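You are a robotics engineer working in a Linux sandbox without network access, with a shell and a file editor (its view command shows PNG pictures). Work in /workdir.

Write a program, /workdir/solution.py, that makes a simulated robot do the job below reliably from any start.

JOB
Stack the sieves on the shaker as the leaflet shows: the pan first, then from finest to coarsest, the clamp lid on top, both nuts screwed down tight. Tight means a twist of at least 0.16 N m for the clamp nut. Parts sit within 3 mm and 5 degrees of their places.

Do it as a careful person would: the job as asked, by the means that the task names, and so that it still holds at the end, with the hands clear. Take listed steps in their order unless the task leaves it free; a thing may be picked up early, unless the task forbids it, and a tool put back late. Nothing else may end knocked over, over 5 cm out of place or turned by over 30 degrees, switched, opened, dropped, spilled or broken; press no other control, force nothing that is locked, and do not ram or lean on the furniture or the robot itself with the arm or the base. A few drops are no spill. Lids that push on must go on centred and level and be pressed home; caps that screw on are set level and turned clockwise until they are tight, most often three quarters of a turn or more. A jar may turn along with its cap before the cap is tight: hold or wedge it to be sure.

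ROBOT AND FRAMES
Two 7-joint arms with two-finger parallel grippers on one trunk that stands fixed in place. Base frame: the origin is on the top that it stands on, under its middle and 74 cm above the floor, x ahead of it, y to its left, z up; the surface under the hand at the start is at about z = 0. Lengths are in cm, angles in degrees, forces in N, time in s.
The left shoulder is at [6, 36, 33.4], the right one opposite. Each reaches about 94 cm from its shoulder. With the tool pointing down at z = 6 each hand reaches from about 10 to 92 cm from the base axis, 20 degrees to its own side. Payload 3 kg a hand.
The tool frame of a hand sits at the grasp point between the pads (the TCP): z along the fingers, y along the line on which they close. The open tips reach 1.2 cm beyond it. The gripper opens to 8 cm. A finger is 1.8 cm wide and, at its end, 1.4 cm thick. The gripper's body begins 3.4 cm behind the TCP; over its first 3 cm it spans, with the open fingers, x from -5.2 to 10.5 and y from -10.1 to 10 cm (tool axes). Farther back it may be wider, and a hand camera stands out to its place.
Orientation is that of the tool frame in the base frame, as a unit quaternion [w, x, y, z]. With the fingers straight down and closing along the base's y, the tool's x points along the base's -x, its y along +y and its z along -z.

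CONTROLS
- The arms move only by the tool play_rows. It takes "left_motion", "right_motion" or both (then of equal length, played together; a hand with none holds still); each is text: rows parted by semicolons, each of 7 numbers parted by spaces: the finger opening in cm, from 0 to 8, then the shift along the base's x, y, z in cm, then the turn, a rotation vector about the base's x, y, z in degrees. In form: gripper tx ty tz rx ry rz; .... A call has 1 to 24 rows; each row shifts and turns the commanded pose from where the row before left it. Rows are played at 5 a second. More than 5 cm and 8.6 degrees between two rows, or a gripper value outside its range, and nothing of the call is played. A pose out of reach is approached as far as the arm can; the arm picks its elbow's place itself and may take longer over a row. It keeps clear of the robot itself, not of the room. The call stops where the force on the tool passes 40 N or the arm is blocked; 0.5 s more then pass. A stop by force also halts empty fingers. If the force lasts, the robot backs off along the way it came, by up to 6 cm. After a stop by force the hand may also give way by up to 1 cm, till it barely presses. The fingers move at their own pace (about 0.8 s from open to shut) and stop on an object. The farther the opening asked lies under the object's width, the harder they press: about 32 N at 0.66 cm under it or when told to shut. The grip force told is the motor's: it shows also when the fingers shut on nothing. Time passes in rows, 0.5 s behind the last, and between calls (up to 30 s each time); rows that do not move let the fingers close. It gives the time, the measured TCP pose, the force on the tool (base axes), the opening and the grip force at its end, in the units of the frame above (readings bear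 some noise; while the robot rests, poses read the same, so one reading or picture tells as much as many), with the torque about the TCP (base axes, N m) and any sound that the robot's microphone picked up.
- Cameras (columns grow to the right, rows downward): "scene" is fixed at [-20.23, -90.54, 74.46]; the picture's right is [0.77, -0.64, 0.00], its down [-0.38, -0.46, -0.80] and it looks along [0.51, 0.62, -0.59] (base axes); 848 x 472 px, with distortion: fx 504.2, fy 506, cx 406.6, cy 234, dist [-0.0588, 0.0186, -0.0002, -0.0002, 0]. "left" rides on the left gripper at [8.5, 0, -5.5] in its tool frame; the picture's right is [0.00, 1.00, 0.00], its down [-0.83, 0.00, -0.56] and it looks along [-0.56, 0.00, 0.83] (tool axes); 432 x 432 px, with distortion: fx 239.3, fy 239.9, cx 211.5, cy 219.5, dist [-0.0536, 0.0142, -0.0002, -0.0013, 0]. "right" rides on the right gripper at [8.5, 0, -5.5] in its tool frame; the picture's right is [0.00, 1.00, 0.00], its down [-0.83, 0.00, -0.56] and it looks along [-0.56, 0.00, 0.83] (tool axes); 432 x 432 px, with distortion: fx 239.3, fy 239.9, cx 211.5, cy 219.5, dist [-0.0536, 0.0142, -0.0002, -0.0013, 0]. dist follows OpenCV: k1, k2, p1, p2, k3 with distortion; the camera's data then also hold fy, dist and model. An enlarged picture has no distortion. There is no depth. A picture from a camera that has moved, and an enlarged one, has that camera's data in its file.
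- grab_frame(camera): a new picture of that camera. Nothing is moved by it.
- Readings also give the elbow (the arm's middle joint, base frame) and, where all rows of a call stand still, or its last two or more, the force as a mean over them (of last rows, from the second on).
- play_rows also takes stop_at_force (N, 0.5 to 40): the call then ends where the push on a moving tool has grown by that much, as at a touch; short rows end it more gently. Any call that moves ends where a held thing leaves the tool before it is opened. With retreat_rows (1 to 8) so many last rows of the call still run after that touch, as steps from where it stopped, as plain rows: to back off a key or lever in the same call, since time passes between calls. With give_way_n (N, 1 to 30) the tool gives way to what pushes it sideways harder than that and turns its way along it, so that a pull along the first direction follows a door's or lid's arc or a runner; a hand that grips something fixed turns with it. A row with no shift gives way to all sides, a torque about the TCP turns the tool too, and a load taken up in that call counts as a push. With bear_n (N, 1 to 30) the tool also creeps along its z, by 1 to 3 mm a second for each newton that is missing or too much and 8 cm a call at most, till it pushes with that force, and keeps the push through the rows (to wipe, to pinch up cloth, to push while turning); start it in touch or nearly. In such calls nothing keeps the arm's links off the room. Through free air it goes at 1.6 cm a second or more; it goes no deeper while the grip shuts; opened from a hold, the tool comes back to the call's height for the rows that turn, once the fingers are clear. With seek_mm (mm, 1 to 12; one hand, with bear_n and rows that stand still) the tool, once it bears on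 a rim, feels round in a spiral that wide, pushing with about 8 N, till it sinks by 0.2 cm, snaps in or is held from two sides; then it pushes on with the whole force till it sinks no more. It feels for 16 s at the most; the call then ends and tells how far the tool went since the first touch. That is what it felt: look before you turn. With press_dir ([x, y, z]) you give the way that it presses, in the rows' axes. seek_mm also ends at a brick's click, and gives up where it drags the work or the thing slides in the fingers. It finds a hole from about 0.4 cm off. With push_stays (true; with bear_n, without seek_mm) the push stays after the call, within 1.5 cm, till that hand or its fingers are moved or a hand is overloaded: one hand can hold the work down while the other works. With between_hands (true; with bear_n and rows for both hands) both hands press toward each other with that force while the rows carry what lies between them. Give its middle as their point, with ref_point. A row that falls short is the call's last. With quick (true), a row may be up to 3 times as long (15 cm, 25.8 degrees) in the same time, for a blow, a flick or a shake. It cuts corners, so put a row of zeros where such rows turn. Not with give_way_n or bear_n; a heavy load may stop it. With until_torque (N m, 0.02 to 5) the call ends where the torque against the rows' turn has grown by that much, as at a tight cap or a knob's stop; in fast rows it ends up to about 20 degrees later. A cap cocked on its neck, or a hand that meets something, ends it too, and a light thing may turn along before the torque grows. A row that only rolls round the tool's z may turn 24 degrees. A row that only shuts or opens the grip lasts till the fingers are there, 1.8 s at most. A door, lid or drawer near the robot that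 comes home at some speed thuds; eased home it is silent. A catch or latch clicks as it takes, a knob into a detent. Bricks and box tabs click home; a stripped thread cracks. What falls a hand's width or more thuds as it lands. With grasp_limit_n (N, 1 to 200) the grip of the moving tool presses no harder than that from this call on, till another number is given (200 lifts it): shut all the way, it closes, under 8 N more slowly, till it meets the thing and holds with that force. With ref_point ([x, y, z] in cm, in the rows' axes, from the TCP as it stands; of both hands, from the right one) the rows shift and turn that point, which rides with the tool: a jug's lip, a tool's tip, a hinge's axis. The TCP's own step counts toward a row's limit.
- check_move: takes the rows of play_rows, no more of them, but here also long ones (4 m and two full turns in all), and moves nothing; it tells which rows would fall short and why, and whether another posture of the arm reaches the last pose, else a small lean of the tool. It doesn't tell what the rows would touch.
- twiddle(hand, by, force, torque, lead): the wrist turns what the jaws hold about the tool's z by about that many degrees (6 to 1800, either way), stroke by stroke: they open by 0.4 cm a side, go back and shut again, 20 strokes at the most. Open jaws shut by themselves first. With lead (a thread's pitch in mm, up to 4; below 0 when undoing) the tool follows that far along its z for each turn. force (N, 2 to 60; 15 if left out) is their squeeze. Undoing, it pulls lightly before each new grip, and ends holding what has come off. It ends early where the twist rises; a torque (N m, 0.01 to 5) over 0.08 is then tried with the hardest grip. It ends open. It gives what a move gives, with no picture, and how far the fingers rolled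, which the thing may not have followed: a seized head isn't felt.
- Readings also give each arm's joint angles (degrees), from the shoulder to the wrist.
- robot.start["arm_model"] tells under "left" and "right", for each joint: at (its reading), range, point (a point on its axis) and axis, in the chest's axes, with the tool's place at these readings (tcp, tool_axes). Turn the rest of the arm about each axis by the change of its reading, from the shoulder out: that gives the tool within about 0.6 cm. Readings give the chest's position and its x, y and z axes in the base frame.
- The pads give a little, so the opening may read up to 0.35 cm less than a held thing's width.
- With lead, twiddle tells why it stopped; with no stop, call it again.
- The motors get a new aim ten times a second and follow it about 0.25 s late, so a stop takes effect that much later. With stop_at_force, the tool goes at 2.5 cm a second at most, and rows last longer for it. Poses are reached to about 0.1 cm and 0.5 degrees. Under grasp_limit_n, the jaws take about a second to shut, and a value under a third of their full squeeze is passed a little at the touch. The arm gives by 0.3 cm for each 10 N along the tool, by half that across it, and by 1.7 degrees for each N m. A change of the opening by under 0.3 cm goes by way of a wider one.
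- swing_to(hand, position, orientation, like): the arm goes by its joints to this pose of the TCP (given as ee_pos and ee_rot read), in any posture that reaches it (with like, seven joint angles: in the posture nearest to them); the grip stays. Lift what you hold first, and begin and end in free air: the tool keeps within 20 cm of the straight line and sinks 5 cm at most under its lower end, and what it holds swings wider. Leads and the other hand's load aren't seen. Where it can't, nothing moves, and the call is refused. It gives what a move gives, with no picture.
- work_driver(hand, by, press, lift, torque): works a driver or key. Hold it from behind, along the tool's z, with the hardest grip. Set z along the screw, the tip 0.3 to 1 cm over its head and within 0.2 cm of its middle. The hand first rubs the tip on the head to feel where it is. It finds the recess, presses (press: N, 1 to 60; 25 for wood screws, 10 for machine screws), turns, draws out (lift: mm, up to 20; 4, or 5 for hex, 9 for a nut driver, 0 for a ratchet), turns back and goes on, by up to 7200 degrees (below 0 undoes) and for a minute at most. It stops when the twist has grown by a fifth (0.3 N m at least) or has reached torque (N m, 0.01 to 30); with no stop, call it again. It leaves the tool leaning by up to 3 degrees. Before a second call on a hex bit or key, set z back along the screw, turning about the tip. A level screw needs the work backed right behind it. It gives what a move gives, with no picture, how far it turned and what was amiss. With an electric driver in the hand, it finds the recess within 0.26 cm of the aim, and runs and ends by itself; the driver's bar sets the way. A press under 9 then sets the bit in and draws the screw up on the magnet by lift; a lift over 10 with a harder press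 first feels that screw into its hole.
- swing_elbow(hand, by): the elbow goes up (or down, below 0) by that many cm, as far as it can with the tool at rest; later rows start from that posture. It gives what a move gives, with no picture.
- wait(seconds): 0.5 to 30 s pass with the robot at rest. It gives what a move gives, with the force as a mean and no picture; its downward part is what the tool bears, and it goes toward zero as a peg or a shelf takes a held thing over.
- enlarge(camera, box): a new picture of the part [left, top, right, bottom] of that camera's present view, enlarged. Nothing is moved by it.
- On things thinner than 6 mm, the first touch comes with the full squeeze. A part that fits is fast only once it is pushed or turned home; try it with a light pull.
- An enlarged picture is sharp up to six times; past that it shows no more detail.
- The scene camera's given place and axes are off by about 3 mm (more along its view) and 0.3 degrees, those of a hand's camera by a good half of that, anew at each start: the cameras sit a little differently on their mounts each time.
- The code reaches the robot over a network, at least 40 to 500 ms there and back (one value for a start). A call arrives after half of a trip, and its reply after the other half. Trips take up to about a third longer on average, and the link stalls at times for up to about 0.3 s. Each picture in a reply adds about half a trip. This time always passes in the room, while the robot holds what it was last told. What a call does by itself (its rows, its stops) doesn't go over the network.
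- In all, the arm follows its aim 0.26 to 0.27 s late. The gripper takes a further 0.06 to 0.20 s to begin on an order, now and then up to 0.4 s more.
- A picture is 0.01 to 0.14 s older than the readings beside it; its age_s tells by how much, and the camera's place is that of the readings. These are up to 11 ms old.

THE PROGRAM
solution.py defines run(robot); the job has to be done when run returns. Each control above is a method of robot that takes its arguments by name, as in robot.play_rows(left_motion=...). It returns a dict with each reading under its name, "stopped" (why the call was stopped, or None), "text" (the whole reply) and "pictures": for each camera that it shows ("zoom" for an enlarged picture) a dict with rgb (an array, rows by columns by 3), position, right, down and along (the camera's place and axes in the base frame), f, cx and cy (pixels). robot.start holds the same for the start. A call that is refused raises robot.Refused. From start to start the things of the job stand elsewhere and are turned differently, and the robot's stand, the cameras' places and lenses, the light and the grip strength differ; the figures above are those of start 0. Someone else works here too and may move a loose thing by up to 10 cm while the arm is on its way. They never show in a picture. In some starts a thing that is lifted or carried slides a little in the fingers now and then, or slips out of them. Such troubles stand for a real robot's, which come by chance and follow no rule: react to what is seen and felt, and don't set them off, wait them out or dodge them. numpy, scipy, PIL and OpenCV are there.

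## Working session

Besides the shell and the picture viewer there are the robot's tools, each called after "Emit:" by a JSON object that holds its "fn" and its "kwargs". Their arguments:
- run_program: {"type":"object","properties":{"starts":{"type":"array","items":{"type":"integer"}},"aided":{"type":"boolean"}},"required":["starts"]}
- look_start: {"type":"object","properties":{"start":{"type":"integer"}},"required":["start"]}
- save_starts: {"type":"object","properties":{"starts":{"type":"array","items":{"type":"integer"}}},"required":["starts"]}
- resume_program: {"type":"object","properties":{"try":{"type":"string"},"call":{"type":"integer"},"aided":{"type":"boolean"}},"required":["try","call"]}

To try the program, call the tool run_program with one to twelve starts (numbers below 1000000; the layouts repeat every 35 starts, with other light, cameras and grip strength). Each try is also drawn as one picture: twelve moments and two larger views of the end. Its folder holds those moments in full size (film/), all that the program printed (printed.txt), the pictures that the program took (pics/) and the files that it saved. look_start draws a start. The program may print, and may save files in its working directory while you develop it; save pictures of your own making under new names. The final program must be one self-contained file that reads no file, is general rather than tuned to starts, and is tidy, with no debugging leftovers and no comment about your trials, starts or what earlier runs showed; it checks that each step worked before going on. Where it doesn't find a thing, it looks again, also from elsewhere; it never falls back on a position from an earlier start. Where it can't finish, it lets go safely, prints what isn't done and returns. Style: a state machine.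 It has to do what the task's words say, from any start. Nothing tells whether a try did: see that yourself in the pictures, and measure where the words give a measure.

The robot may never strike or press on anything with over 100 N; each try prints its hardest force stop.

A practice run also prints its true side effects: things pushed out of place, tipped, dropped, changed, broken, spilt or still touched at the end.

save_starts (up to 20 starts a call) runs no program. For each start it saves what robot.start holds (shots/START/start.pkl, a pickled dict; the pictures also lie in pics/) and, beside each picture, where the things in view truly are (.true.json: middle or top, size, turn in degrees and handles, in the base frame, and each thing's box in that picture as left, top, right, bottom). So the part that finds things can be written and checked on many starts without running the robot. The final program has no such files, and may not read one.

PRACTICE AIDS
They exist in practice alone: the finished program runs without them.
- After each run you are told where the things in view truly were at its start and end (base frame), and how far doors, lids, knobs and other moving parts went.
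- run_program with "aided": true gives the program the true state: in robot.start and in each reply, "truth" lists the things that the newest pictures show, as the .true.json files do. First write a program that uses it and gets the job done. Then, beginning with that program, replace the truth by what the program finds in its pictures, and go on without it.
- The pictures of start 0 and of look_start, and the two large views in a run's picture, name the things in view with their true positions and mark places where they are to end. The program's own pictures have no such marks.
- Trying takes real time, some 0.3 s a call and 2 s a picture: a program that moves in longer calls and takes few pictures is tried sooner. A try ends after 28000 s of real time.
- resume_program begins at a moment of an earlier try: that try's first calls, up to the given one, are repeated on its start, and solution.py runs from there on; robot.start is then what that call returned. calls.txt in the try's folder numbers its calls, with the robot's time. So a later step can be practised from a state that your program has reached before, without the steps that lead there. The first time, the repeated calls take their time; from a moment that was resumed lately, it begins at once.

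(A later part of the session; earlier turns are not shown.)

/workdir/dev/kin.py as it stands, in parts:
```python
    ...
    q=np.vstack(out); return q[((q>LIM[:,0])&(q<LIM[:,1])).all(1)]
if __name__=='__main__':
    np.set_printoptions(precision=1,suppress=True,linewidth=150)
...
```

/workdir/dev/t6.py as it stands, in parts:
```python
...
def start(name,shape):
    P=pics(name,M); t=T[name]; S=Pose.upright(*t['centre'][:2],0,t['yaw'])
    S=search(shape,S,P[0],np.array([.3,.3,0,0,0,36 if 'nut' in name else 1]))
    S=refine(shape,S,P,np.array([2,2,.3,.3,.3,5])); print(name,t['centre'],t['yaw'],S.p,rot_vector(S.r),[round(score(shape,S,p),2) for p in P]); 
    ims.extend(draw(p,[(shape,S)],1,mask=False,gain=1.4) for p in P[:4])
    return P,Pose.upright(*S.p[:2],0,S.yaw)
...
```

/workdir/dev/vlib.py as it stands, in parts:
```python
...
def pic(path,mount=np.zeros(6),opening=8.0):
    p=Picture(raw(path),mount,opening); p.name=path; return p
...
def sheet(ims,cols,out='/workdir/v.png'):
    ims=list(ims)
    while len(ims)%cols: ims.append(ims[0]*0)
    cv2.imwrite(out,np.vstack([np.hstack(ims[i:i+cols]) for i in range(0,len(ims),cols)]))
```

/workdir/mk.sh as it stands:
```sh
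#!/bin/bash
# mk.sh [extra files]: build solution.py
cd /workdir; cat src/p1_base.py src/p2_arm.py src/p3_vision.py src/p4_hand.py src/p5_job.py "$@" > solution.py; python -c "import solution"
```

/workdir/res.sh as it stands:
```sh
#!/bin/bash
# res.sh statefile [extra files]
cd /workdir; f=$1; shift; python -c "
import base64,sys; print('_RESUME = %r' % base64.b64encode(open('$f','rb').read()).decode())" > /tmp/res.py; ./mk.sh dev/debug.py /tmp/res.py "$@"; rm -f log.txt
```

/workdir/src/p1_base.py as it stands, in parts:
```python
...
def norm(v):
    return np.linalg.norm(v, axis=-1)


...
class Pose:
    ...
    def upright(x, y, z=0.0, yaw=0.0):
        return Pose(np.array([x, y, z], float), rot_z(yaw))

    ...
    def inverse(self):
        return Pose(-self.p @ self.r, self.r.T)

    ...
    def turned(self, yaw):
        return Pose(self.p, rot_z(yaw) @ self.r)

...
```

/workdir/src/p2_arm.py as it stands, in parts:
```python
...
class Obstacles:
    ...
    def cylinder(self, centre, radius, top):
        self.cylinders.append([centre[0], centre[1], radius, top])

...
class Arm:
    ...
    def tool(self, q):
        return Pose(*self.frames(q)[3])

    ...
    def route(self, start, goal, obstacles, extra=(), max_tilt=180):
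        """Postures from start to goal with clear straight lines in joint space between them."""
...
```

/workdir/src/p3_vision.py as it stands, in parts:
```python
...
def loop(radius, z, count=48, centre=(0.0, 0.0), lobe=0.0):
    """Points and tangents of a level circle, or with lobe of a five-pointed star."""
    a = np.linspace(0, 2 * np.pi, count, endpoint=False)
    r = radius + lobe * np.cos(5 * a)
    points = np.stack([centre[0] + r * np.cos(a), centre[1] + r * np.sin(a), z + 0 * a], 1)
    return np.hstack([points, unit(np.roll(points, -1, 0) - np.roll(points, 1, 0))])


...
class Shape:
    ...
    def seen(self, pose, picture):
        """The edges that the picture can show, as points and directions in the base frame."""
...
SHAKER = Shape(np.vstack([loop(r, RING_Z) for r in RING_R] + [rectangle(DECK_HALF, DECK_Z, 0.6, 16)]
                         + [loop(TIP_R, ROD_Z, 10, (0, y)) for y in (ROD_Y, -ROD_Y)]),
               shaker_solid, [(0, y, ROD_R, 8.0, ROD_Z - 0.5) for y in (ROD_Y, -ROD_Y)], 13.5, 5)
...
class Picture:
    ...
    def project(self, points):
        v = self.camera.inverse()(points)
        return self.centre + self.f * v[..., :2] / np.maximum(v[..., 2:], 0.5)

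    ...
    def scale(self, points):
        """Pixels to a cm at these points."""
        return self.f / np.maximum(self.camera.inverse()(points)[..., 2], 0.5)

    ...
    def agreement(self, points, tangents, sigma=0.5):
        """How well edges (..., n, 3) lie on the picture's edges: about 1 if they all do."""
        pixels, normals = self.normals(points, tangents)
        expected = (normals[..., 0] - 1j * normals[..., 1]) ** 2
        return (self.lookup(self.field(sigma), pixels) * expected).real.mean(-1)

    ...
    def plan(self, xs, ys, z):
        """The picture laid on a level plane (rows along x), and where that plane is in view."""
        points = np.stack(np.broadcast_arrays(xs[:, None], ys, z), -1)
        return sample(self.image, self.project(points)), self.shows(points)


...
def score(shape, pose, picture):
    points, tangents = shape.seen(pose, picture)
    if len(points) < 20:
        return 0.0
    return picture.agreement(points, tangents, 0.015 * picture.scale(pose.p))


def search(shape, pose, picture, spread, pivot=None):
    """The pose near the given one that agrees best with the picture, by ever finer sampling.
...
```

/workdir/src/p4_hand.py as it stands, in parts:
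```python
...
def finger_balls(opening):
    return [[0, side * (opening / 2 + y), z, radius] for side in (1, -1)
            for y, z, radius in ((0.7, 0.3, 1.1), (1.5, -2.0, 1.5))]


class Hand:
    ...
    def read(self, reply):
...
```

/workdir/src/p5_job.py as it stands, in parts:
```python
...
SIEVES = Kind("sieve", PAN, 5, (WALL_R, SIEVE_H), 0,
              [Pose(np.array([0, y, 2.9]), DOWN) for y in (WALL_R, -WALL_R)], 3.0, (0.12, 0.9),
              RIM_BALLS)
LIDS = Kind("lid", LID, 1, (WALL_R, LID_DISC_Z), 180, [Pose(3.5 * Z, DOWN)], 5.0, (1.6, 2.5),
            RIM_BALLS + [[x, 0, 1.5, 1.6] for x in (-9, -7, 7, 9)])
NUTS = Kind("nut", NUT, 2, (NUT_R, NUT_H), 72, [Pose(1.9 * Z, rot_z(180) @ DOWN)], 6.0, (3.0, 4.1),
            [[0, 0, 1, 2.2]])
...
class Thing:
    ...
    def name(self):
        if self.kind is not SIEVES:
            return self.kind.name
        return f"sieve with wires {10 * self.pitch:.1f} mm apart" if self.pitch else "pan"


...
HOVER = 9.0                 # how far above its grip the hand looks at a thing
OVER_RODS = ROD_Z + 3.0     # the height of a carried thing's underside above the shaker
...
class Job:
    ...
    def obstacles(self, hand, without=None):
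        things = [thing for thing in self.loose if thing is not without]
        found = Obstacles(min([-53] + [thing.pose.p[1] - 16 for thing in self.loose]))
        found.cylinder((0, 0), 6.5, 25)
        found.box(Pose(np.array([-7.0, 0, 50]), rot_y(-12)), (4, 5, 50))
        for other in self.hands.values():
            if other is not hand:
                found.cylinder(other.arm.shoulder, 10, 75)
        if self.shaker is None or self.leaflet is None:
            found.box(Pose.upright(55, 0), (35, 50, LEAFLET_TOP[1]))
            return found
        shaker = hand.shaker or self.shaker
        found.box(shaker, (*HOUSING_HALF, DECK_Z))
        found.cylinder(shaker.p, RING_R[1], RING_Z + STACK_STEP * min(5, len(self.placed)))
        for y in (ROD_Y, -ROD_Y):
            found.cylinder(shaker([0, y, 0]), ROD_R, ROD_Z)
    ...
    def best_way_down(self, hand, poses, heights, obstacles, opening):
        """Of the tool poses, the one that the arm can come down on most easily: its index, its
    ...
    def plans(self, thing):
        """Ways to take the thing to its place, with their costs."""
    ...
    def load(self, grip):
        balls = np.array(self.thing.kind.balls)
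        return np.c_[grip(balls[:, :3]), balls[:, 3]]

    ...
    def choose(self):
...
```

```bash
cd /workdir && cat > /tmp/x.py <<'EOF'

def _resumed(job, state):
    robot = job.robot._r
    for h in job.hands.values(): h.read(robot.start)
    h = job.hands['right']; print(h.arm.low, h.arm.high)
    q0 = h.q.copy()
    def sw(label, q, like=True, hand=h):
        pose = hand.arm.tool(np.array(q, float))
        x, y, z, w = Rotation.from_matrix(pose.r).as_quat()
        k = dict(like=list(map(float, q))) if like else {}
        try:
            r = robot.swing_to(hand=hand.name, position=pose.p.tolist(), orientation=[w, x, y, z], **k); hand.read(r)
            print(label, 'ok', pose.p, hand.q); return True
        except robot.Refused as e: print(label, 'refused', pose.p, str(e)[:100])
    goal = job.plan.pick_q
    sw('goal', goal)
    sw('goal nolike', goal, False)
    for s in (0.8, 0.6, 0.4, 0.2):
        if sw('share %.1f' % s, q0 + s * (goal - q0)): break
    for dq1 in (-2, -5, -10):
        if sw('dq1 %d' % dq1, goal + [dq1, 0, 0, 0, 0, 0, 0]): break
    sw('goal', goal)
EOF
./res.sh runs/018_start3/st_0200_approach.pkl /tmp/x.py
```

```text
(no output)
```

Emit:
{"fn": "resume_program", "kwargs": {"try": "018_start3", "call": 201}}

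```text
start 3: the program ran to its end; ended at 245 s after 7 calls; force stops 0; side effects: none; picture: runs/020_start3/film.png
truly, at the start (base frame, cm): sieve pan middle [18.8, -3.1, 1.9], turned -27.0 degrees; finest sieve middle [17.3, 52.0, 1.9], turned -67.0 degrees; fine sieve middle [38.1, -24.6, 1.9], turned -44.0 degrees; coarse sieve middle [22.3, 29.8, 1.9], turned -177.0 degrees; coarsest sieve middle [48.8, 6.9, 1.9], turned 166.0 degrees; clamp lid middle [42.6, 41.8, 2.1], turned -73.0 degrees; clamp nut middle [44.0, -9.7, 1.0], turned -82.0 degrees; clamp nut middle [33.9, -10.0, 1.0], turned -27.0 degrees; leaflet middle [66.7, 15.0, 13.3], turned -90.0 degrees
truly, at the end (base frame, cm): sieve pan middle [35.0, 14.9, 7.2], turned -39.0 degrees; finest sieve middle [35.0, 15.0, 10.2], turned -78.0 degrees; fine sieve middle [35.0, 15.1, 13.2], turned -79.0 degrees; coarse sieve middle [22.3, 29.8, 1.9], turned -177.0 degrees; coarsest sieve middle [48.8, 6.9, 1.9], turned 166.0 degrees; clamp lid middle [42.6, 41.8, 2.1], turned -73.0 degrees; clamp nut middle [44.0, -9.7, 1.0], turned -82.0 degrees; clamp nut middle [33.9, -10.0, 1.0], turned -27.0 degrees; leaflet middle [66.7, 15.0, 13.3], turned -90.0 degrees
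[-164.  -99. -164.    6. -164.  -33. -209.] [164.  99. 164. 174. 164. 179. 119.]
goal refused [20.83 24.75 11.8 ] it found no way there; nothing moved
goal nolike ok [20.83 24.75 11.8 ] [ 37.4  38.8  42.  108.7 -35.7  46.4 -66.2]
share 0.8 refused [20.92 25.37 15.69] it found no way there; nothing moved
share 0.6 refused [20.96 25.68 19.65] it found no way there; nothing moved
share 0.4 ok [20.95 25.7  23.68] [ 76.2  20.4   0.3 105.4  -0.1  54.3 -88.6]
dq1 -2 ok [22.94 24.2  11.8 ] [ 75.5  29.6  -1.4 110.6   1.5  39.6 -90. ]
goal refused [20.83 24.75 11.8 ] it found no way there; nothing moved
```

```bash
cd /workdir && python - <<'EOF'
import re
s=open('src/p5_job.py').read()
s=s.replace("found.cylinder(other.arm.shoulder, 10, 75)","found.cylinder(other.arm.shoulder, 13, 75)")
open('src/p5_job.py','w').write(s)
EOF
./res.sh runs/018_start3/st_0200_choose.pkl
```

```text
(no output)
```

Emit:
{"fn": "resume_program", "kwargs": {"try": "018_start3", "call": 200}}

```text
start 3: the program ran to its end; ended at 237 s after 0 calls; force stops 0; side effects: none; picture: runs/021_start3/film.png
truly, at the start (base frame, cm): sieve pan middle [18.8, -3.1, 1.9], turned -27.0 degrees; finest sieve middle [17.3, 52.0, 1.9], turned -67.0 degrees; fine sieve middle [38.1, -24.6, 1.9], turned -44.0 degrees; coarse sieve middle [22.3, 29.8, 1.9], turned -177.0 degrees; coarsest sieve middle [48.8, 6.9, 1.9], turned 166.0 degrees; clamp lid middle [42.6, 41.8, 2.1], turned -73.0 degrees; clamp nut middle [44.0, -9.7, 1.0], turned -82.0 degrees; clamp nut middle [33.9, -10.0, 1.0], turned -27.0 degrees; leaflet middle [66.7, 15.0, 13.3], turned -90.0 degrees
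truly, at the end (base frame, cm): sieve pan middle [35.0, 14.9, 7.2], turned -39.0 degrees; finest sieve middle [35.0, 15.0, 10.2], turned -78.0 degrees; fine sieve middle [35.0, 15.1, 13.2], turned -79.0 degrees; coarse sieve middle [22.3, 29.8, 1.9], turned -177.0 degrees; coarsest sieve middle [48.8, 6.9, 1.9], turned 166.0 degrees; clamp lid middle [42.6, 41.8, 2.1], turned -73.0 degrees; leaflet middle [66.7, 15.0, 13.3], turned -90.0 degrees
PLAN: neither arm can take the sieve with wires 5.7 mm apart to its place
```

```bash
cd /workdir && cat dev/t8.py; ls dev
```

```text
exec(open('/workdir/dev/vlib.py').read())
R={}
for d in sorted(glob.glob('runs/013*')):
    T=[t for l in json.load(open(d+'/truth.json')) for t in l if 'sieve' in t['name']]
    for f in sorted(glob.glob(d+'/pics/*zoom.png')):
        p=pic(f)
        for t in T:
            c=np.array(t['centre'],float)
            if norm(p.project(c)-216)<40:
                S=search(PAN,Pose.upright(*c[:2]),p,np.array([.8,.8,.3,0,0,0])); S=refine(PAN,S,[p],ON_TABLE)
                R.setdefault(t['name'],[]).append('%.2f:%.3f/%.3f'%(score(PAN,S,p),*mesh_pitch(p,S))); break
for k,v in R.items(): print(k,' '.join(v))
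ba.py
cam.py
debug.py
e1.py
e2.py
e3.py
e4.py
e5.py
k0.py
kin.py
lib0.py
m1.py
multi_collect.py
reach.py
sheet.py
survey_collect.py
t1.py
t2.py
t3.py
t4.py
t5.py
t6.py
t7.py
t8.py
t9.py
vlib.py
w.py
x1.py
x2.py
```

```bash
cd /workdir && cat dev/t9.py; cat dev/vlib.py | head -30; cat shots/3/pics/000_scene.true.json | head -c 900
```

```text
exec(open('/workdir/dev/vlib.py').read())
import pickle
np.set_printoptions(suppress=True,precision=3,linewidth=150)
for k in range(0,8):
    s=pickle.load(open(f'shots/{k}/start.pkl','rb'))
    for h in('left','right'):
        p=Picture(s['pictures'][h],np.zeros(6),8); w,x,y,z=s[h+'_ee_rot']; R=Rotation.from_quat([x,y,z,w]).as_matrix()
        a=Arm(h,s); t=a.tool(np.array(s[h+'_joint angles']))
        print(k,h[0],p.tool.p-s[h+'_ee_pos'],rot_vector(p.tool.r@R.T),'fk',t.p-s[h+'_ee_pos'],end=' | ')
    print()
ims=[]
def held(f,shape,opening,H,spread):
    p=pic('runs/006_start1/pics/'+f,opening=opening); S=p.tool*H
    S=search(shape,S,p,spread,p.tool); S=refine(shape,S,[p],np.array([.5,.3,.5,2,5,2]),p.tool); h=p.tool.inverse()*S
    print(f,h.p,rot_vector(h.r@H.r.T),round(score(shape,S,p),2)); ims.append(draw(p,[(shape,S)],1,gain=1.6))
for f in('014_right','016_right','020_right'): held(f,SIEVE,.35,Pose(np.array([0,-5.16,2.7]),DOWN),np.array([.5,.2,.6,0,8,0]))
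for f in('045_left','049_left'): held(f,LID,2.74,Pose(np.array([0,0,3.17]),DOWN),np.array([.6,.2,.6,0,8,0]))
for f in('076_right','080_right','081_zoom'): held(f,NUT,3.73,Pose(np.array([0,0,1.8]),DOWN@rot_z(180)),np.array([.4,.2,.4,0,5,12]))
sheet(ims,4)
import json,glob,os,sys,time
exec(''.join(open('/workdir/src/'+f).read() for f in ('p1_base.py','p2_arm.py','p3_vision.py')))
CAMERA = Pose(np.array([8.5, 0, -5.5]), rot_y(-34.27) @ rot_z(90))
ON_TABLE=UPRIGHT
def raw(path):
    if path.endswith('.png'): path=path[:-4]
    d=json.load(open(path+'.json')); d['rgb']=cv2.imread(path+'.png')[:,:,::-1].copy(); return d
def pic(path,mount=np.zeros(6),opening=8.0):
    p=Picture(raw(path),mount,opening); p.name=path; return p
def draw(p,items,k=2,gain=1.0,mask=True,label=''):
    im=np.clip(((p.image**2-4)/255).clip(0,1)**(1/gain)*255,0,255).astype(np.uint8)[:,:,::-1].copy()
    im=cv2.resize(im,None,fx=k,fy=k,interpolation=cv2.INTER_CUBIC)
    if mask:
        cs,_=cv2.findContours(cv2.resize(p.free,None,fx=k,fy=k,interpolation=cv2.INTER_NEAREST),cv2.RETR_LIST,cv2.CHAIN_APPROX_SIMPLE); cv2.drawContours(im,cs,-1,(255,0,255),1)
    for shape,pose in items:
        pts,_=shape.seen(pose,p)
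        for u in p.project(pts): cv2.circle(im,tuple(np.rint(((u+.5)*k-.5)*16).astype(int).tolist()),16,(0,255,0),-1,cv2.LINE_AA,4)
    cv2.putText(im,label,(3,14),0,.5,(0,255,255),1)
    return im
def sheet(ims,cols,out='/workdir/v.png'):
    ims=list(ims)
    while len(ims)%cols: ims.append(ims[0]*0)
    cv2.imwrite(out,np.vstack([np.hstack(ims[i:i+cols]) for i in range(0,len(ims),cols)]))
{"time_s": 0.0, "things": [{"name": "sieve pan", "centre": [18.8, -3.1, 1.9], "size": [10.6, 10.6, 3.8], "yaw": -27.0, "tilt": 0, "foot_top_z": [0.0, 3.8], "box": [385, 291, 436, 345]}, {"name": "finest sieve", "centre": [17.3, 52.0, 1.9], "size": [10.6, 10.6, 3.8], "yaw": -67.0, "tilt": 0, "foot_top_z": [0.0, 3.8], "box": [199, 146, 242, 195]}, {"name": "fine sieve", "centre": [38.1, -24.6, 1.9], "size": [10.6, 10.6, 3.8], "yaw": -44.0, "tilt": 0, "foot_top_z": [0.0, 3.8], "box": [522, 284, 576, 338]}, {"name": "coarse sieve", "centre": [22.3, 29.8, 1.9], "size": [10.6, 10.6, 3.8], "yaw": -177.0, "tilt": 0, "foot_top_z": [0.0, 3.8], "box": [279, 187, 329, 238]}, {"name": "coarsest sieve", "centre": [48.8, 6.9, 1.9], "size": [10.6, 10.6, 3.8], "yaw": 166.0, "tilt": 0, "foot_top_z": [0.0, 3.8], "box": [436, 162, 484, 210]}, {"name": "clamp lid", "centre": [42.6, 41.8, 2.1], "size": [20.4,
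```

```bash
cd /workdir && python - <<'EOF'
import json,glob
d=json.load(open('shots/3/pics/000_scene.true.json')); print({k:(v if k!='things' else [t['name'] for t in v]) for k,v in d.items()})
for k in range(35):
    T={}
    for f in glob.glob(f'shots/{k}/pics/*.true.json'):
        for t in json.load(open(f))['things']: T[(t['name'],round(t['centre'][0]),round(t['centre'][1]))]=t
    print(k,len(T),' '.join('%s(%d,%d)'%(n.replace(' sieve','').replace('sieve ','').replace('clamp ','')[:7],x,y) for n,x,y in sorted(T) if 'leaf' not in n), [(x,y) for n,x,y in T if 'leaf' in n])
EOF
```

```text
{'time_s': 0.0, 'things': ['sieve pan', 'finest sieve', 'fine sieve', 'coarse sieve', 'coarsest sieve', 'clamp lid', 'clamp nut', 'clamp nut', 'leaflet']}
0 8 lid(50,15) nut(45,-47) nut(46,-61) coarses(19,-54) fine(43,-34) finest(29,24) pan(20,-21) [(64, -23)]
1 9 lid(36,47) nut(48,1) nut(51,-26) coarse(18,23) coarses(21,-25) fine(38,-12) finest(18,51) pan(23,-6) [(67, 14)]
2 9 lid(45,26) nut(39,-39) nut(46,-3) coarse(15,22) coarses(27,-38) fine(47,-20) finest(20,42) pan(32,-13) [(67, 5)]
3 9 lid(43,42) nut(34,-10) nut(44,-10) coarse(22,30) coarses(49,7) fine(38,-25) finest(17,52) pan(19,-3) [(67, 15)]
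4 9 lid(43,39) nut(35,-20) nut(54,-41) coarse(23,30) coarses(14,-12) fine(45,-10) finest(26,46) pan(17,11) [(66, 15)]
5 7 lid(47,41) nut(34,-21) nut(44,-19) coarse(30,32) fine(44,-7) finest(27,57) [(66, 10)]
6 8 lid(50,48) nut(31,-15) nut(52,-18) coarse(28,44) coarses(15,-17) fine(32,-28) pan(16,3) [(53, 10)]
7 9 lid(47,43) nut(43,-23) nut(46,-10) coarse(25,24) coarses(29,-39) fine(53,-28) finest(30,49) pan(16,-10) [(67, 2)]
8 9 lid(50,22) nut(39,-57) nut(42,-45) coarse(18,5) coarses(16,-56) fine(27,-38) finest(28,20) pan(51,-59) [(66, -18)]
9 9 lid(56,51) nut(32,-2) nut(54,-26) coarse(12,15) coarses(30,-28) fine(44,-8) finest(33,45) pan(22,-3) [(67, 14)]
10 9 lid(48,48) nut(33,-29) nut(42,-26) coarse(27,39) coarses(20,-19) fine(49,-11) finest(18,22) pan(20,3) [(67, 21)]
11 9 lid(41,34) nut(11,-9) nut(44,3) coarse(10,18) coarses(32,-33) fine(54,-18) finest(24,38) pan(26,-13) [(60, 15)]
12 7 lid(49,43) nut(38,-29) nut(48,-45) coarse(16,24) coarses(23,-38) fine(49,-30) finest(21,41) []
13 9 lid(57,49) nut(42,-18) nut(45,-1) coarse(28,37) coarses(14,-22) fine(56,-20) finest(20,53) pan(20,-6) [(62, 13)]
14 8 lid(42,51) nut(43,-37) nut(47,9) coarses(21,-22) fine(48,-12) finest(49,34) pan(13,0) [(67, 15)]
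15 9 lid(45,39) nut(34,-27) nut(44,-41) coarse(25,33) coarses(28,-15) fine(46,-12) finest(17,49) pan(16,2) [(67, 12)]
16 9 lid(39,46) nut(23,-12) nut(45,-21) coarse(20,22) coarses(23,-30) fine(43,-9) finest(20,54) pan(14,2) [(67, 16)]
17 9 lid(54,41) nut(52,-18) nut(55,-32) coarse(16,20) coarses(33,-35) fine(40,-19) finest(33,46) pan(27,-13) [(67, 3)]
18 8 lid(41,40) nut(45,-4) nut(53,-11) coarse(16,20) coarses(31,-27) fine(44,6) pan(24,-4) [(61, 19)]
19 9 lid(41,56) nut(37,-8) nut(55,-29) coarse(20,23) coarses(36,-20) fine(48,-3) finest(21,58) pan(16,1) [(67, 15)]
20 8 lid(47,42) nut(48,7) nut(52,-37) coarse(16,17) coarses(20,-21) fine(46,-20) pan(19,-5) [(67, 5)]
21 8 lid(48,48) nut(40,-32) nut(49,2) coarse(30,37) fine(40,-12) finest(18,53) pan(25,-4) [(68, 15)]
22 8 lid(38,32) nut(40,-38) coarse(20,19) coarses(31,-31) fine(47,-24) finest(35,50) pan(24,-12) [(63, 8)]
23 8 lid(44,56) nut(36,-17) nut(44,-23) coarse(32,41) coarses(22,-20) fine(44,21) pan(39,0) [(62, 21)]
24 9 lid(43,38) nut(32,-30) nut(57,-45) coarse(20,23) coarses(21,-26) fine(44,-19) finest(24,42) pan(21,-5) [(66, 4)]
25 9 lid(41,45) nut(7,-5) nut(51,-24) coarse(23,28) coarses(28,-35) fine(36,-19) finest(18,50) pan(15,-20) [(60, 2)]
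26 9 lid(48,26) nut(29,-44) nut(38,-34) coarse(20,24) coarses(26,-28) fine(48,-15) finest(28,42) pan(20,-7) [(67, 6)]
27 8 lid(27,27) nut(33,-48) nut(59,-33) coarse(20,2) coarses(27,-35) fine(47,-16) finest(28,48) pan(27,-18) []
28 9 lid(43,38) nut(34,-29) nut(43,4) coarse(27,30) coarses(26,-42) fine(37,-15) finest(17,49) pan(18,-12) [(59, 5)]
29 9 lid(43,41) nut(32,-29) nut(49,-3) coarse(23,35) coarses(20,-12) fine(42,-16) finest(15,53) pan(20,8) [(66, 14)]
30 9 lid(45,32) nut(45,-37) nut(49,0) coarse(20,17) coarses(24,-31) fine(46,-19) finest(25,49) pan(18,-10) [(67, 5)]
31 8 lid(60,49) nut(35,0) nut(59,-18) coarse(22,32) coarses(31,-32) fine(15,7) pan(36,-13) [(56, 11)]
32 9 lid(50,53) nut(45,-30) nut(54,-14) coarse(24,36) coarses(19,-19) fine(32,-5) finest(30,58) pan(18,8) [(63, 13)]
33 9 lid(46,41) nut(44,-28) nut(47,-21) coarse(32,36) coarses(26,-27) fine(44,-6) finest(28,58) pan(17,9) [(67, 18)]
34 8 lid(52,39) nut(40,-33) nut(42,-51) coarse(21,22) coarses(29,-41) fine(41,-22) finest(33,48) pan(24,-16) []
```

```bash
cd /workdir && cat > dev/lay.py <<'EOF'
exec(open('/workdir/dev/vlib.py').read())
import pickle
L={}
for k in range(35):
    T={}
    for f in glob.glob(f'shots/{k}/pics/*.true.json'):
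        for t in json.load(open(f))['things']: T[(t['name'],round(t['centre'][0]),round(t['centre'][1]))]=t
    best=(0,None)
    for cam in('scene','left','right'):
        p=pic(f'shots/{k}/pics/000_{cam}')
        if cam=='scene': p.free[:]=1; p.free[:2]=p.free[-2:]=0; p.free[:,:2]=p.free[:,-2:]=0
        for x in(25,30,35,40,45):
            for y in range(-25,31,5):
                S=Pose.upright(x,y)
                pts,tg=SHAKER.seen(S,p)
                if len(pts)<60 or p.agreement(pts,tg,2.0)<0.12: continue
                S2=search(SHAKER,S,p,(0.8,0.8,0.5,0,0,1)); s=score(SHAKER,S2,p)
                if s>best[0]: best=(s,(x,y))
    L[k]=dict(things=list(T.values()),shaker=best[1],score=best[0]); print(k,best[1],'%.2f'%best[0],end='; ')
pickle.dump(L,open('dev/layouts.pkl','wb'))
EOF
time python dev/lay.py
```

```text
0 (35, -15) 0.93; 1 (35, 15) 0.74; 2 (35, 5) 0.58; 3 (35, 15) 0.80; 4 (35, 10) 0.75; 5 (35, 10) 0.94; 6 (30, 20) 0.75; 7 (35, 5) 0.93; 8 (35, -15) 0.93; 9 (35, 15) 0.78; 10 (35, 15) 0.75; 11 (30, 5) 0.77; 12 (35, 5) 0.82; 13 (35, 15) 0.58; 14 (35, 15) 0.32; 15 (35, 10) 0.91; 16 (35, 15) 0.94; 17 (35, 5) 0.56; 18 (30, 20) 0.80; 19 (35, 15) 0.71; 20 (35, 5) 0.94; 21 (35, 15) 0.52; 22 (35, 5) 0.94; 23 (30, 20) 0.75; 24 (35, 5) 0.61; 25 (30, 5) 0.79; 26 (35, 5) 0.74; 27 (35, 5) 0.80; 28 (30, 10) 0.76; 29 (35, 15) 0.79; 30 (35, 5) 0.95; 31 (35, 15) 0.76; 32 (35, 15) 0.76; 33 (35, 15) 0.80; 34 (35, 5) 0.84; 
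real	1m1.207s
user	0m38.011s
sys	0m21.628s
```

```bash
cd /workdir && cat > dev/plan.py <<'EOF'
import pickle,sys,time
exec(''.join(open('/workdir/src/'+f).read() for f in ('p1_base.py','p2_arm.py','p3_vision.py','p4_hand.py','p5_job.py')))
np.set_printoptions(suppress=True,precision=1,linewidth=200)
L=pickle.load(open('/workdir/dev/layouts.pkl','rb'))
class Fake:
    Refused=KeyError
    def __init__(s,k): s.start=pickle.load(open(f'/workdir/shots/{k}/start.pkl','rb'))
PITCH={'sieve pan':0,'finest sieve':.159,'fine sieve':.296,'coarse sieve':.56,'coarsest sieve':1.05}
def make(k):
    job=Job(Fake(k)); job.shaker=Pose.upright(*L[k]['shaker'])
    for h in job.hands.values(): h.shaker=job.shaker
    job.leaflet=Pose.upright(55,job.shaker.p[1])
    for t in L[k]['things']:
        P=Pose.upright(*t['centre'][:2],0,t['yaw'])
        if t['name']=='leaflet': job.leaflet=Pose.upright(*t['centre'][:2],0,t['yaw']+90)*Pose.upright(-9.65,0)
        elif t['name'] in PITCH: job.loose.append(Thing(SIEVES,P,PITCH[t['name']]))
        else: job.loose.append(Thing(LIDS if 'lid' in t['name'] else NUTS,P))
    return job
def level(job,thing):
    if thing.kind is SIEVES: return sorted(PITCH.values()).index(thing.pitch)
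    return 5 if thing.kind is LIDS else max(6,len(job.placed))
if __name__=='__main__':
  for k in map(int,sys.argv[1:]) if len(sys.argv)>1 else range(35):
    job=make(k); out=[]
    while job.loose:
        order=[SIEVES,LIDS,NUTS]
        th=min(job.loose,key=lambda t:(order.index(t.kind),t.pitch))
        job.placed=[th]*level(job,th)
        try:
            job.choose(); p=job.plan; job.hand=p.hand
            c=min(c for c,_ in job.plans(th))
            out.append('%s%.1f%s'%(p.hand.name[0],c,'*' if abs(p.pick_q[4])>60 or abs(p.pick_q[2])>60 else ''))
        except Trouble as e: out.append('FAIL(%d,%d)'%tuple(th.pose.p[:2]))
        job.loose.remove(th); job.placed=job.placed+[th]
    print(k,' '.join(out),flush=True)
EOF
time python dev/plan.py
```

```text
0 l3.5 r2.2 r2.6 r5.3* l1.6 r3.0 r4.5
1 l2.0 l5.4* l2.1 r3.9 l3.5 l4.6* r4.7 r3.3
2 l2.1 l6.7* r2.0 l5.7* r5.3* l2.3* r5.2* FAIL(45,-3)
3 l2.7 l5.4* r2.1 FAIL(22,29) r3.0 l2.5 r3.0 r3.4
4 r3.0 l5.3* r2.0 r4.4 l3.5 l2.0 r3.0 l3.5
5 l3.5 r2.0 r4.9 l1.6 r3.0 l3.5
6 r3.6 l4.3 l6.8* l3.4 l4.2 r6.3* FAIL(52,-17)
7 l3.4 l4.8* r2.0 r2.8 r5.3* l1.7 r3.0 r4.5
8 r2.0 r2.1 r5.4* r2.8 r5.3* l1.6 r3.1 r5.0
9 l2.3 l4.2* l2.1 r3.4 l2.6 l1.8 r3.0 r4.3
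10 r2.6 r4.0 r2.0 l5.3* l2.0 l1.9 r3.5* l5.3
11 l2.3 l5.3* r2.0 r5.1 l3.7 l3.5 FAIL(11,-9) FAIL(44,3)
12 l5.9* r2.0 l6.1* r5.3* l1.6 l4.8 r3.0
13 l2.4 l5.4* r2.0 l5.3* r5.7* l1.8 r3.1 FAIL(45,0)
14 r4.7 l2.1 l2.2 l2.3 l1.8 FAIL(47,9) r3.7
15 r3.6 l5.3* r2.0 r5.3 l2.0 l1.6 l5.1 r3.4
16 l3.4 l5.4* l2.2 r3.3 r5.2* l3.5 l4.8 r3.3
17 l2.2 l4.1* r2.1 r3.7 r4.6* l1.6 r3.1 r3.0
18 r2.5 r2.1 FAIL(15,20) l3.6 l6.1* r3.9 r3.0
19 r3.0 l5.0* l2.2 r3.2 r2.0 l1.9 r3.0 r3.2
20 l3.1 r2.0 r2.3 l2.8 l1.6 FAIL(48,7) r3.0
21 l2.0 l5.4* l2.1 l5.3* l1.8 r4.6 r5.2*
22 l2.1 l2.3 r2.0 r2.9 l3.2 l4.1 r4.8*
23 r2.4 r3.9 l6.4* l3.2 l4.2 r4.7 r3.0
24 l3.0 l5.4* r2.0 r2.8 l3.9 l2.3 r3.0 l6.0
25 l4.2 l5.3* l2.5 r3.8 r5.3* l2.4 FAIL(50,-24) FAIL(7,-4)
26 l2.6 l5.4* r2.0 r3.7 l2.9 l2.1 r6.3* r5.4*
27 l2.0 l5.4* r2.0 r3.5* r5.3* r4.5 r6.2* r3.0
28 l2.1 l5.5* l2.3 l5.3* r5.2* l2.4 r6.7* FAIL(43,3)
29 r3.0 l5.4* l2.2 l5.4* l2.0 l2.5 r3.6 l5.7
30 l3.0 l5.4* r2.0 r3.1 l4.4 l1.6 FAIL(48,0) r3.0
31 r2.0 r3.5* FAIL(22,32) l3.7 l2.1 FAIL(34,0) r4.7
32 r3.6 l2.3 l2.1 l5.3* l2.2 l1.9 r4.9 r3.3
33 r3.7* l2.9 l2.1 l5.3* l2.5 l1.9 r3.0 r3.4
34 l2.0 l3.5 r2.0 r2.8 r5.2* l1.6 r5.0* r3.1
real	4m28.221s
user	4m25.400s
sys	0m0.216s
```

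```bash
cd /workdir && cat > dev/plan2.py <<'EOF'
__name__='x'; exec(open('/workdir/dev/plan.py').read())
def why(k,xy):
    job=make(k); th=min(job.loose,key=lambda t:norm(t.pose.p[:2]-xy)); lv=level(job,th)
    job.loose=[t for t in job.loose if t is th or level(job,t)>=lv]
    for lv in ([6,7] if th.kind is NUTS else [lv]):
      job.placed=[th]*lv; kind=th.kind
      for hand,grip in itertools.product(job.hands.values(),kind.grips):
        ob=job.obstacles(hand,without=th); picks=[th.pose.turned(y) for y in kind.turns()]
        i,c,q=job.best_way_down(hand,[p*grip.inverse() for p in picks],(HOVER/2,HOVER),ob,kind.opening)
        target,turns=job.target(hand); places=[target.turned(y) for y in turns]
        j,c2,q2=job.best_way_down(hand,[p*grip.inverse() for p in places],np.linspace(0,OVER_RODS-target.p[2],4)[1:],ob,kind.opening)
        r=None
        if i is not None and j is not None:
            job.thing=th; r=hand.arm.route(q,q2,ob,[*finger_balls(0),*job.load(grip)],45) is not None
        print(k,th.pose.p[:2],job.shaker.p[:2],lv,hand.name[0],'pick %.1f'%c,q if q is None else q.round(),'place %.1f'%c2,q2 if q2 is None else q2.round(),r)
for k,xy in((2,(45,-3)),(6,(52,-17)),(11,(11,-9)),(25,(50,-24)),(25,(7,-4)),(31,(34,0)),(18,(15,20))): why(k,xy)
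EOF
python dev/plan2.py
```

```text
2 [45.8 -3.1] [35.  5.] 6 l pick inf None place 2.0 [ 39. -30.  -1. 155.  -1.  55. -62.] None
2 [45.8 -3.1] [35.  5.] 6 r pick inf None place 2.0 [ 58.   7.   2. 116.  -0.  57. -20.] None
2 [45.8 -3.1] [35.  5.] 7 l pick inf None place 1.9 [ 54.  -6.  -0. 133.  -0.  54. -26.] None
2 [45.8 -3.1] [35.  5.] 7 r pick inf None place 1.9 [ 48. -17.  -0. 144.  -0.  53. -32.] None
6 [ 52.5 -17.5] [30. 20.] 6 l pick inf None place 6.8 [ -12.  -64.   29.  170.   27.   73. -107.] None
6 [ 52.5 -17.5] [30. 20.] 6 r pick inf None place 2.9 [55. 29. 18. 86. -9. 66. -5.] None
6 [ 52.5 -17.5] [30. 20.] 7 l pick inf None place 2.4 [ 48. -34.  -2. 158.  -1.  56. -53.] None
6 [ 52.5 -17.5] [30. 20.] 7 r pick inf None place 2.0 [ 56.  -0.   7. 126.   0.  55. -17.] None
11 [11.  -9.1] [30.  5.] 6 l pick inf None place 3.1 [ 42. -38.   1. 161.   1.  57. -38.] None
11 [11.  -9.1] [30.  5.] 6 r pick 5.1 [ 139.   19.  -70.  151. -141.  -28.   43.] place 2.1 [ 51.   4.  13. 121.  -1.  56. -35.] False
11 [11.  -9.1] [30.  5.] 7 l pick inf None place 1.9 [ 59. -11.  -0. 138.  -0.  53. -41.] None
11 [11.  -9.1] [30.  5.] 7 r pick 5.1 [ 139.   19.  -70.  151. -141.  -28.   43.] place 1.9 [ 53. -22.   1. 149.   0.  53. -47.] False
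25 [ 50.6 -24. ] [30.  5.] 6 l pick inf None place 3.1 [ 42. -38.   1. 161.   1.  57. -38.] None
25 [ 50.6 -24. ] [30.  5.] 6 r pick inf None place 2.1 [ 52.   4.  12. 121.  -1.  56. -35.] None
25 [ 50.6 -24. ] [30.  5.] 7 l pick inf None place 1.9 [ 59. -11.  -0. 138.  -0.  53. -41.] None
25 [ 50.6 -24. ] [30.  5.] 7 r pick inf None place 1.9 [ 53. -22.   1. 149.   0.  53. -47.] None
25 [ 7.1 -4.7] [30.  5.] 6 l pick inf None place 3.1 [ 42. -38.   1. 161.   1.  57. -38.] None
25 [ 7.1 -4.7] [30.  5.] 6 r pick inf None place 2.1 [ 52.   4.  12. 121.  -1.  56. -35.] None
25 [ 7.1 -4.7] [30.  5.] 7 l pick inf None place 1.9 [ 59. -11.  -0. 138.  -0.  53. -41.] None
25 [ 7.1 -4.7] [30.  5.] 7 r pick inf None place 1.9 [ 53. -22.   1. 149.   0.  53. -47.] None
31 [34.6 -0.2] [35. 15.] 6 l pick inf None place 3.5 [ 23. -41.  -0. 162.  -0.  58. -77.] None
31 [34.6 -0.2] [35. 15.] 6 r pick inf None place 2.0 [ 61.  23.   3.  94.  -1.  63. -35.] None
31 [34.6 -0.2] [35. 15.] 7 l pick inf None place 2.0 [ 43. -20.   3. 146.   1.  53. -35.] None
31 [34.6 -0.2] [35. 15.] 7 r pick inf None place 2.2 [ 66.  -3. -10. 129.  -1.  54. -44.] None
18 [15.6 20.4] [30. 20.] 3 l pick 4.3 [ -19.  -11.   80.  160. -153.  -24. -173.] place 3.2 [ 18. -37.  12. 158.   9.  59. 103.] False
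18 [15.6 20.4] [30. 20.] 3 l pick 4.5 [  -8.  -10.   72.  162. -154.  -23.   -5.] place 2.9 [ 34. -36.  -2. 158.  -2.  58. -77.] False
18 [15.6 20.4] [30. 20.] 3 r pick inf None place 1.4 [ 67.  17.  -4. 101.   2.  62. -38.] None
18 [15.6 20.4] [30. 20.] 3 r pick inf None place 1.4 [  62.   13.   -0.  107.    0.   60. -188.] None
```

```bash
cd /workdir && python - <<'EOF'
import cv2,json,numpy as np
ims=[]
for k in (25,11,6,2):
    im=cv2.imread(f'shots/{k}/pics/000_scene.png'); ims.append(im); print(k,im.shape,np.round(json.load(open(f'shots/{k}/pics/000_scene.json'))['position']))
cv2.imwrite('v.png',np.vstack([np.hstack(ims[:2]),np.hstack(ims[2:])]))
EOF
```

```text
25 (472, 848, 3) [ -1. -24. 119.]
11 (472, 848, 3) [ -2.  -8. 120.]
6 (472, 848, 3) [-13.  -7. 124.]
2 (472, 848, 3) [ 4. 89. 63.]
```

View /workdir/v.png

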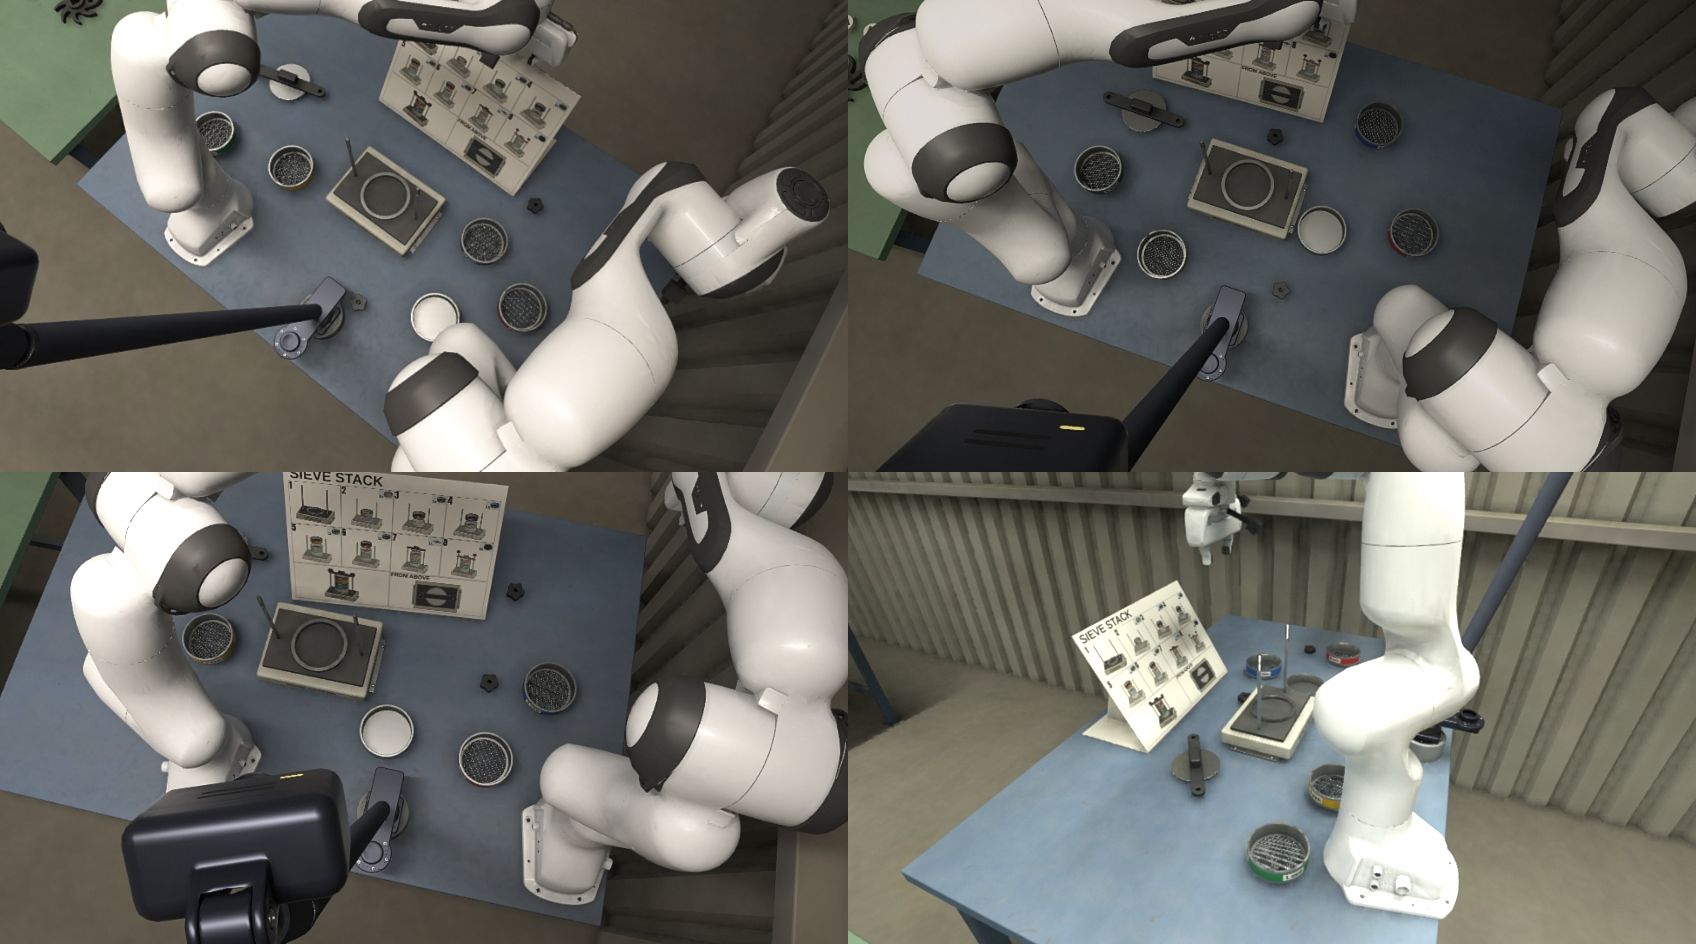

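```bash
cd /workdir && cat > dev/o1.py <<'EOF'
exec(open('/workdir/dev/vlib.py').read())
def show(path,c,r,polys,k=None):
    p=pic(path); u=p.project(np.array(c,float)); h=int(r*p.scale(np.array(c,float))); K=210/h
    im=np.clip(((p.image**2-4)/255).clip(0,1)**(1/1.5)*255,0,255).astype(np.uint8)[:,:,::-1].copy()
    M=np.array([[K,0,210-K*u[0]],[0,K,210-K*u[1]]]); im=cv2.warpAffine(im,M,(420,420),flags=cv2.INTER_CUBIC)
    for P,col in polys:
        v=p.project(np.array(P,float))@M[:,:2].T+M[:,2]; cv2.polylines(im,[np.rint(v*16).astype(np.int32)],True,col,1,cv2.LINE_AA,4)
    return im
def rect(c,hx,hy,z): return [[c[0]+a*hx,c[1]+b*hy,z] for a,b in((1,1),(1,-1),(-1,-1),(-1,1))]
mast=[(loop(4.5,0)[:,:3],(0,255,0)),(loop(4.5,5)[:,:3],(0,255,0)),(rect((-1.5,0),7,2.2,12),(0,0,255))]
ims=[show(f'shots/{k}/pics/000_scene',(0,0,8),16,mast) for k in(25,2,0,5)]
for k,c in((2,(35,5)),(0,(35,-15)),(5,(35,10)),(7,(35,5))):
    ims.append(show(f'shots/{k}/pics/000_scene',(*c,4),16,[(rect(c,8.5,12,4.3),(0,0,255)),(rect(c,8.5,12,0),(0,255,0))]))
sheet(ims,4)
EOF
python dev/o1.py
```

```text
(no output)
```

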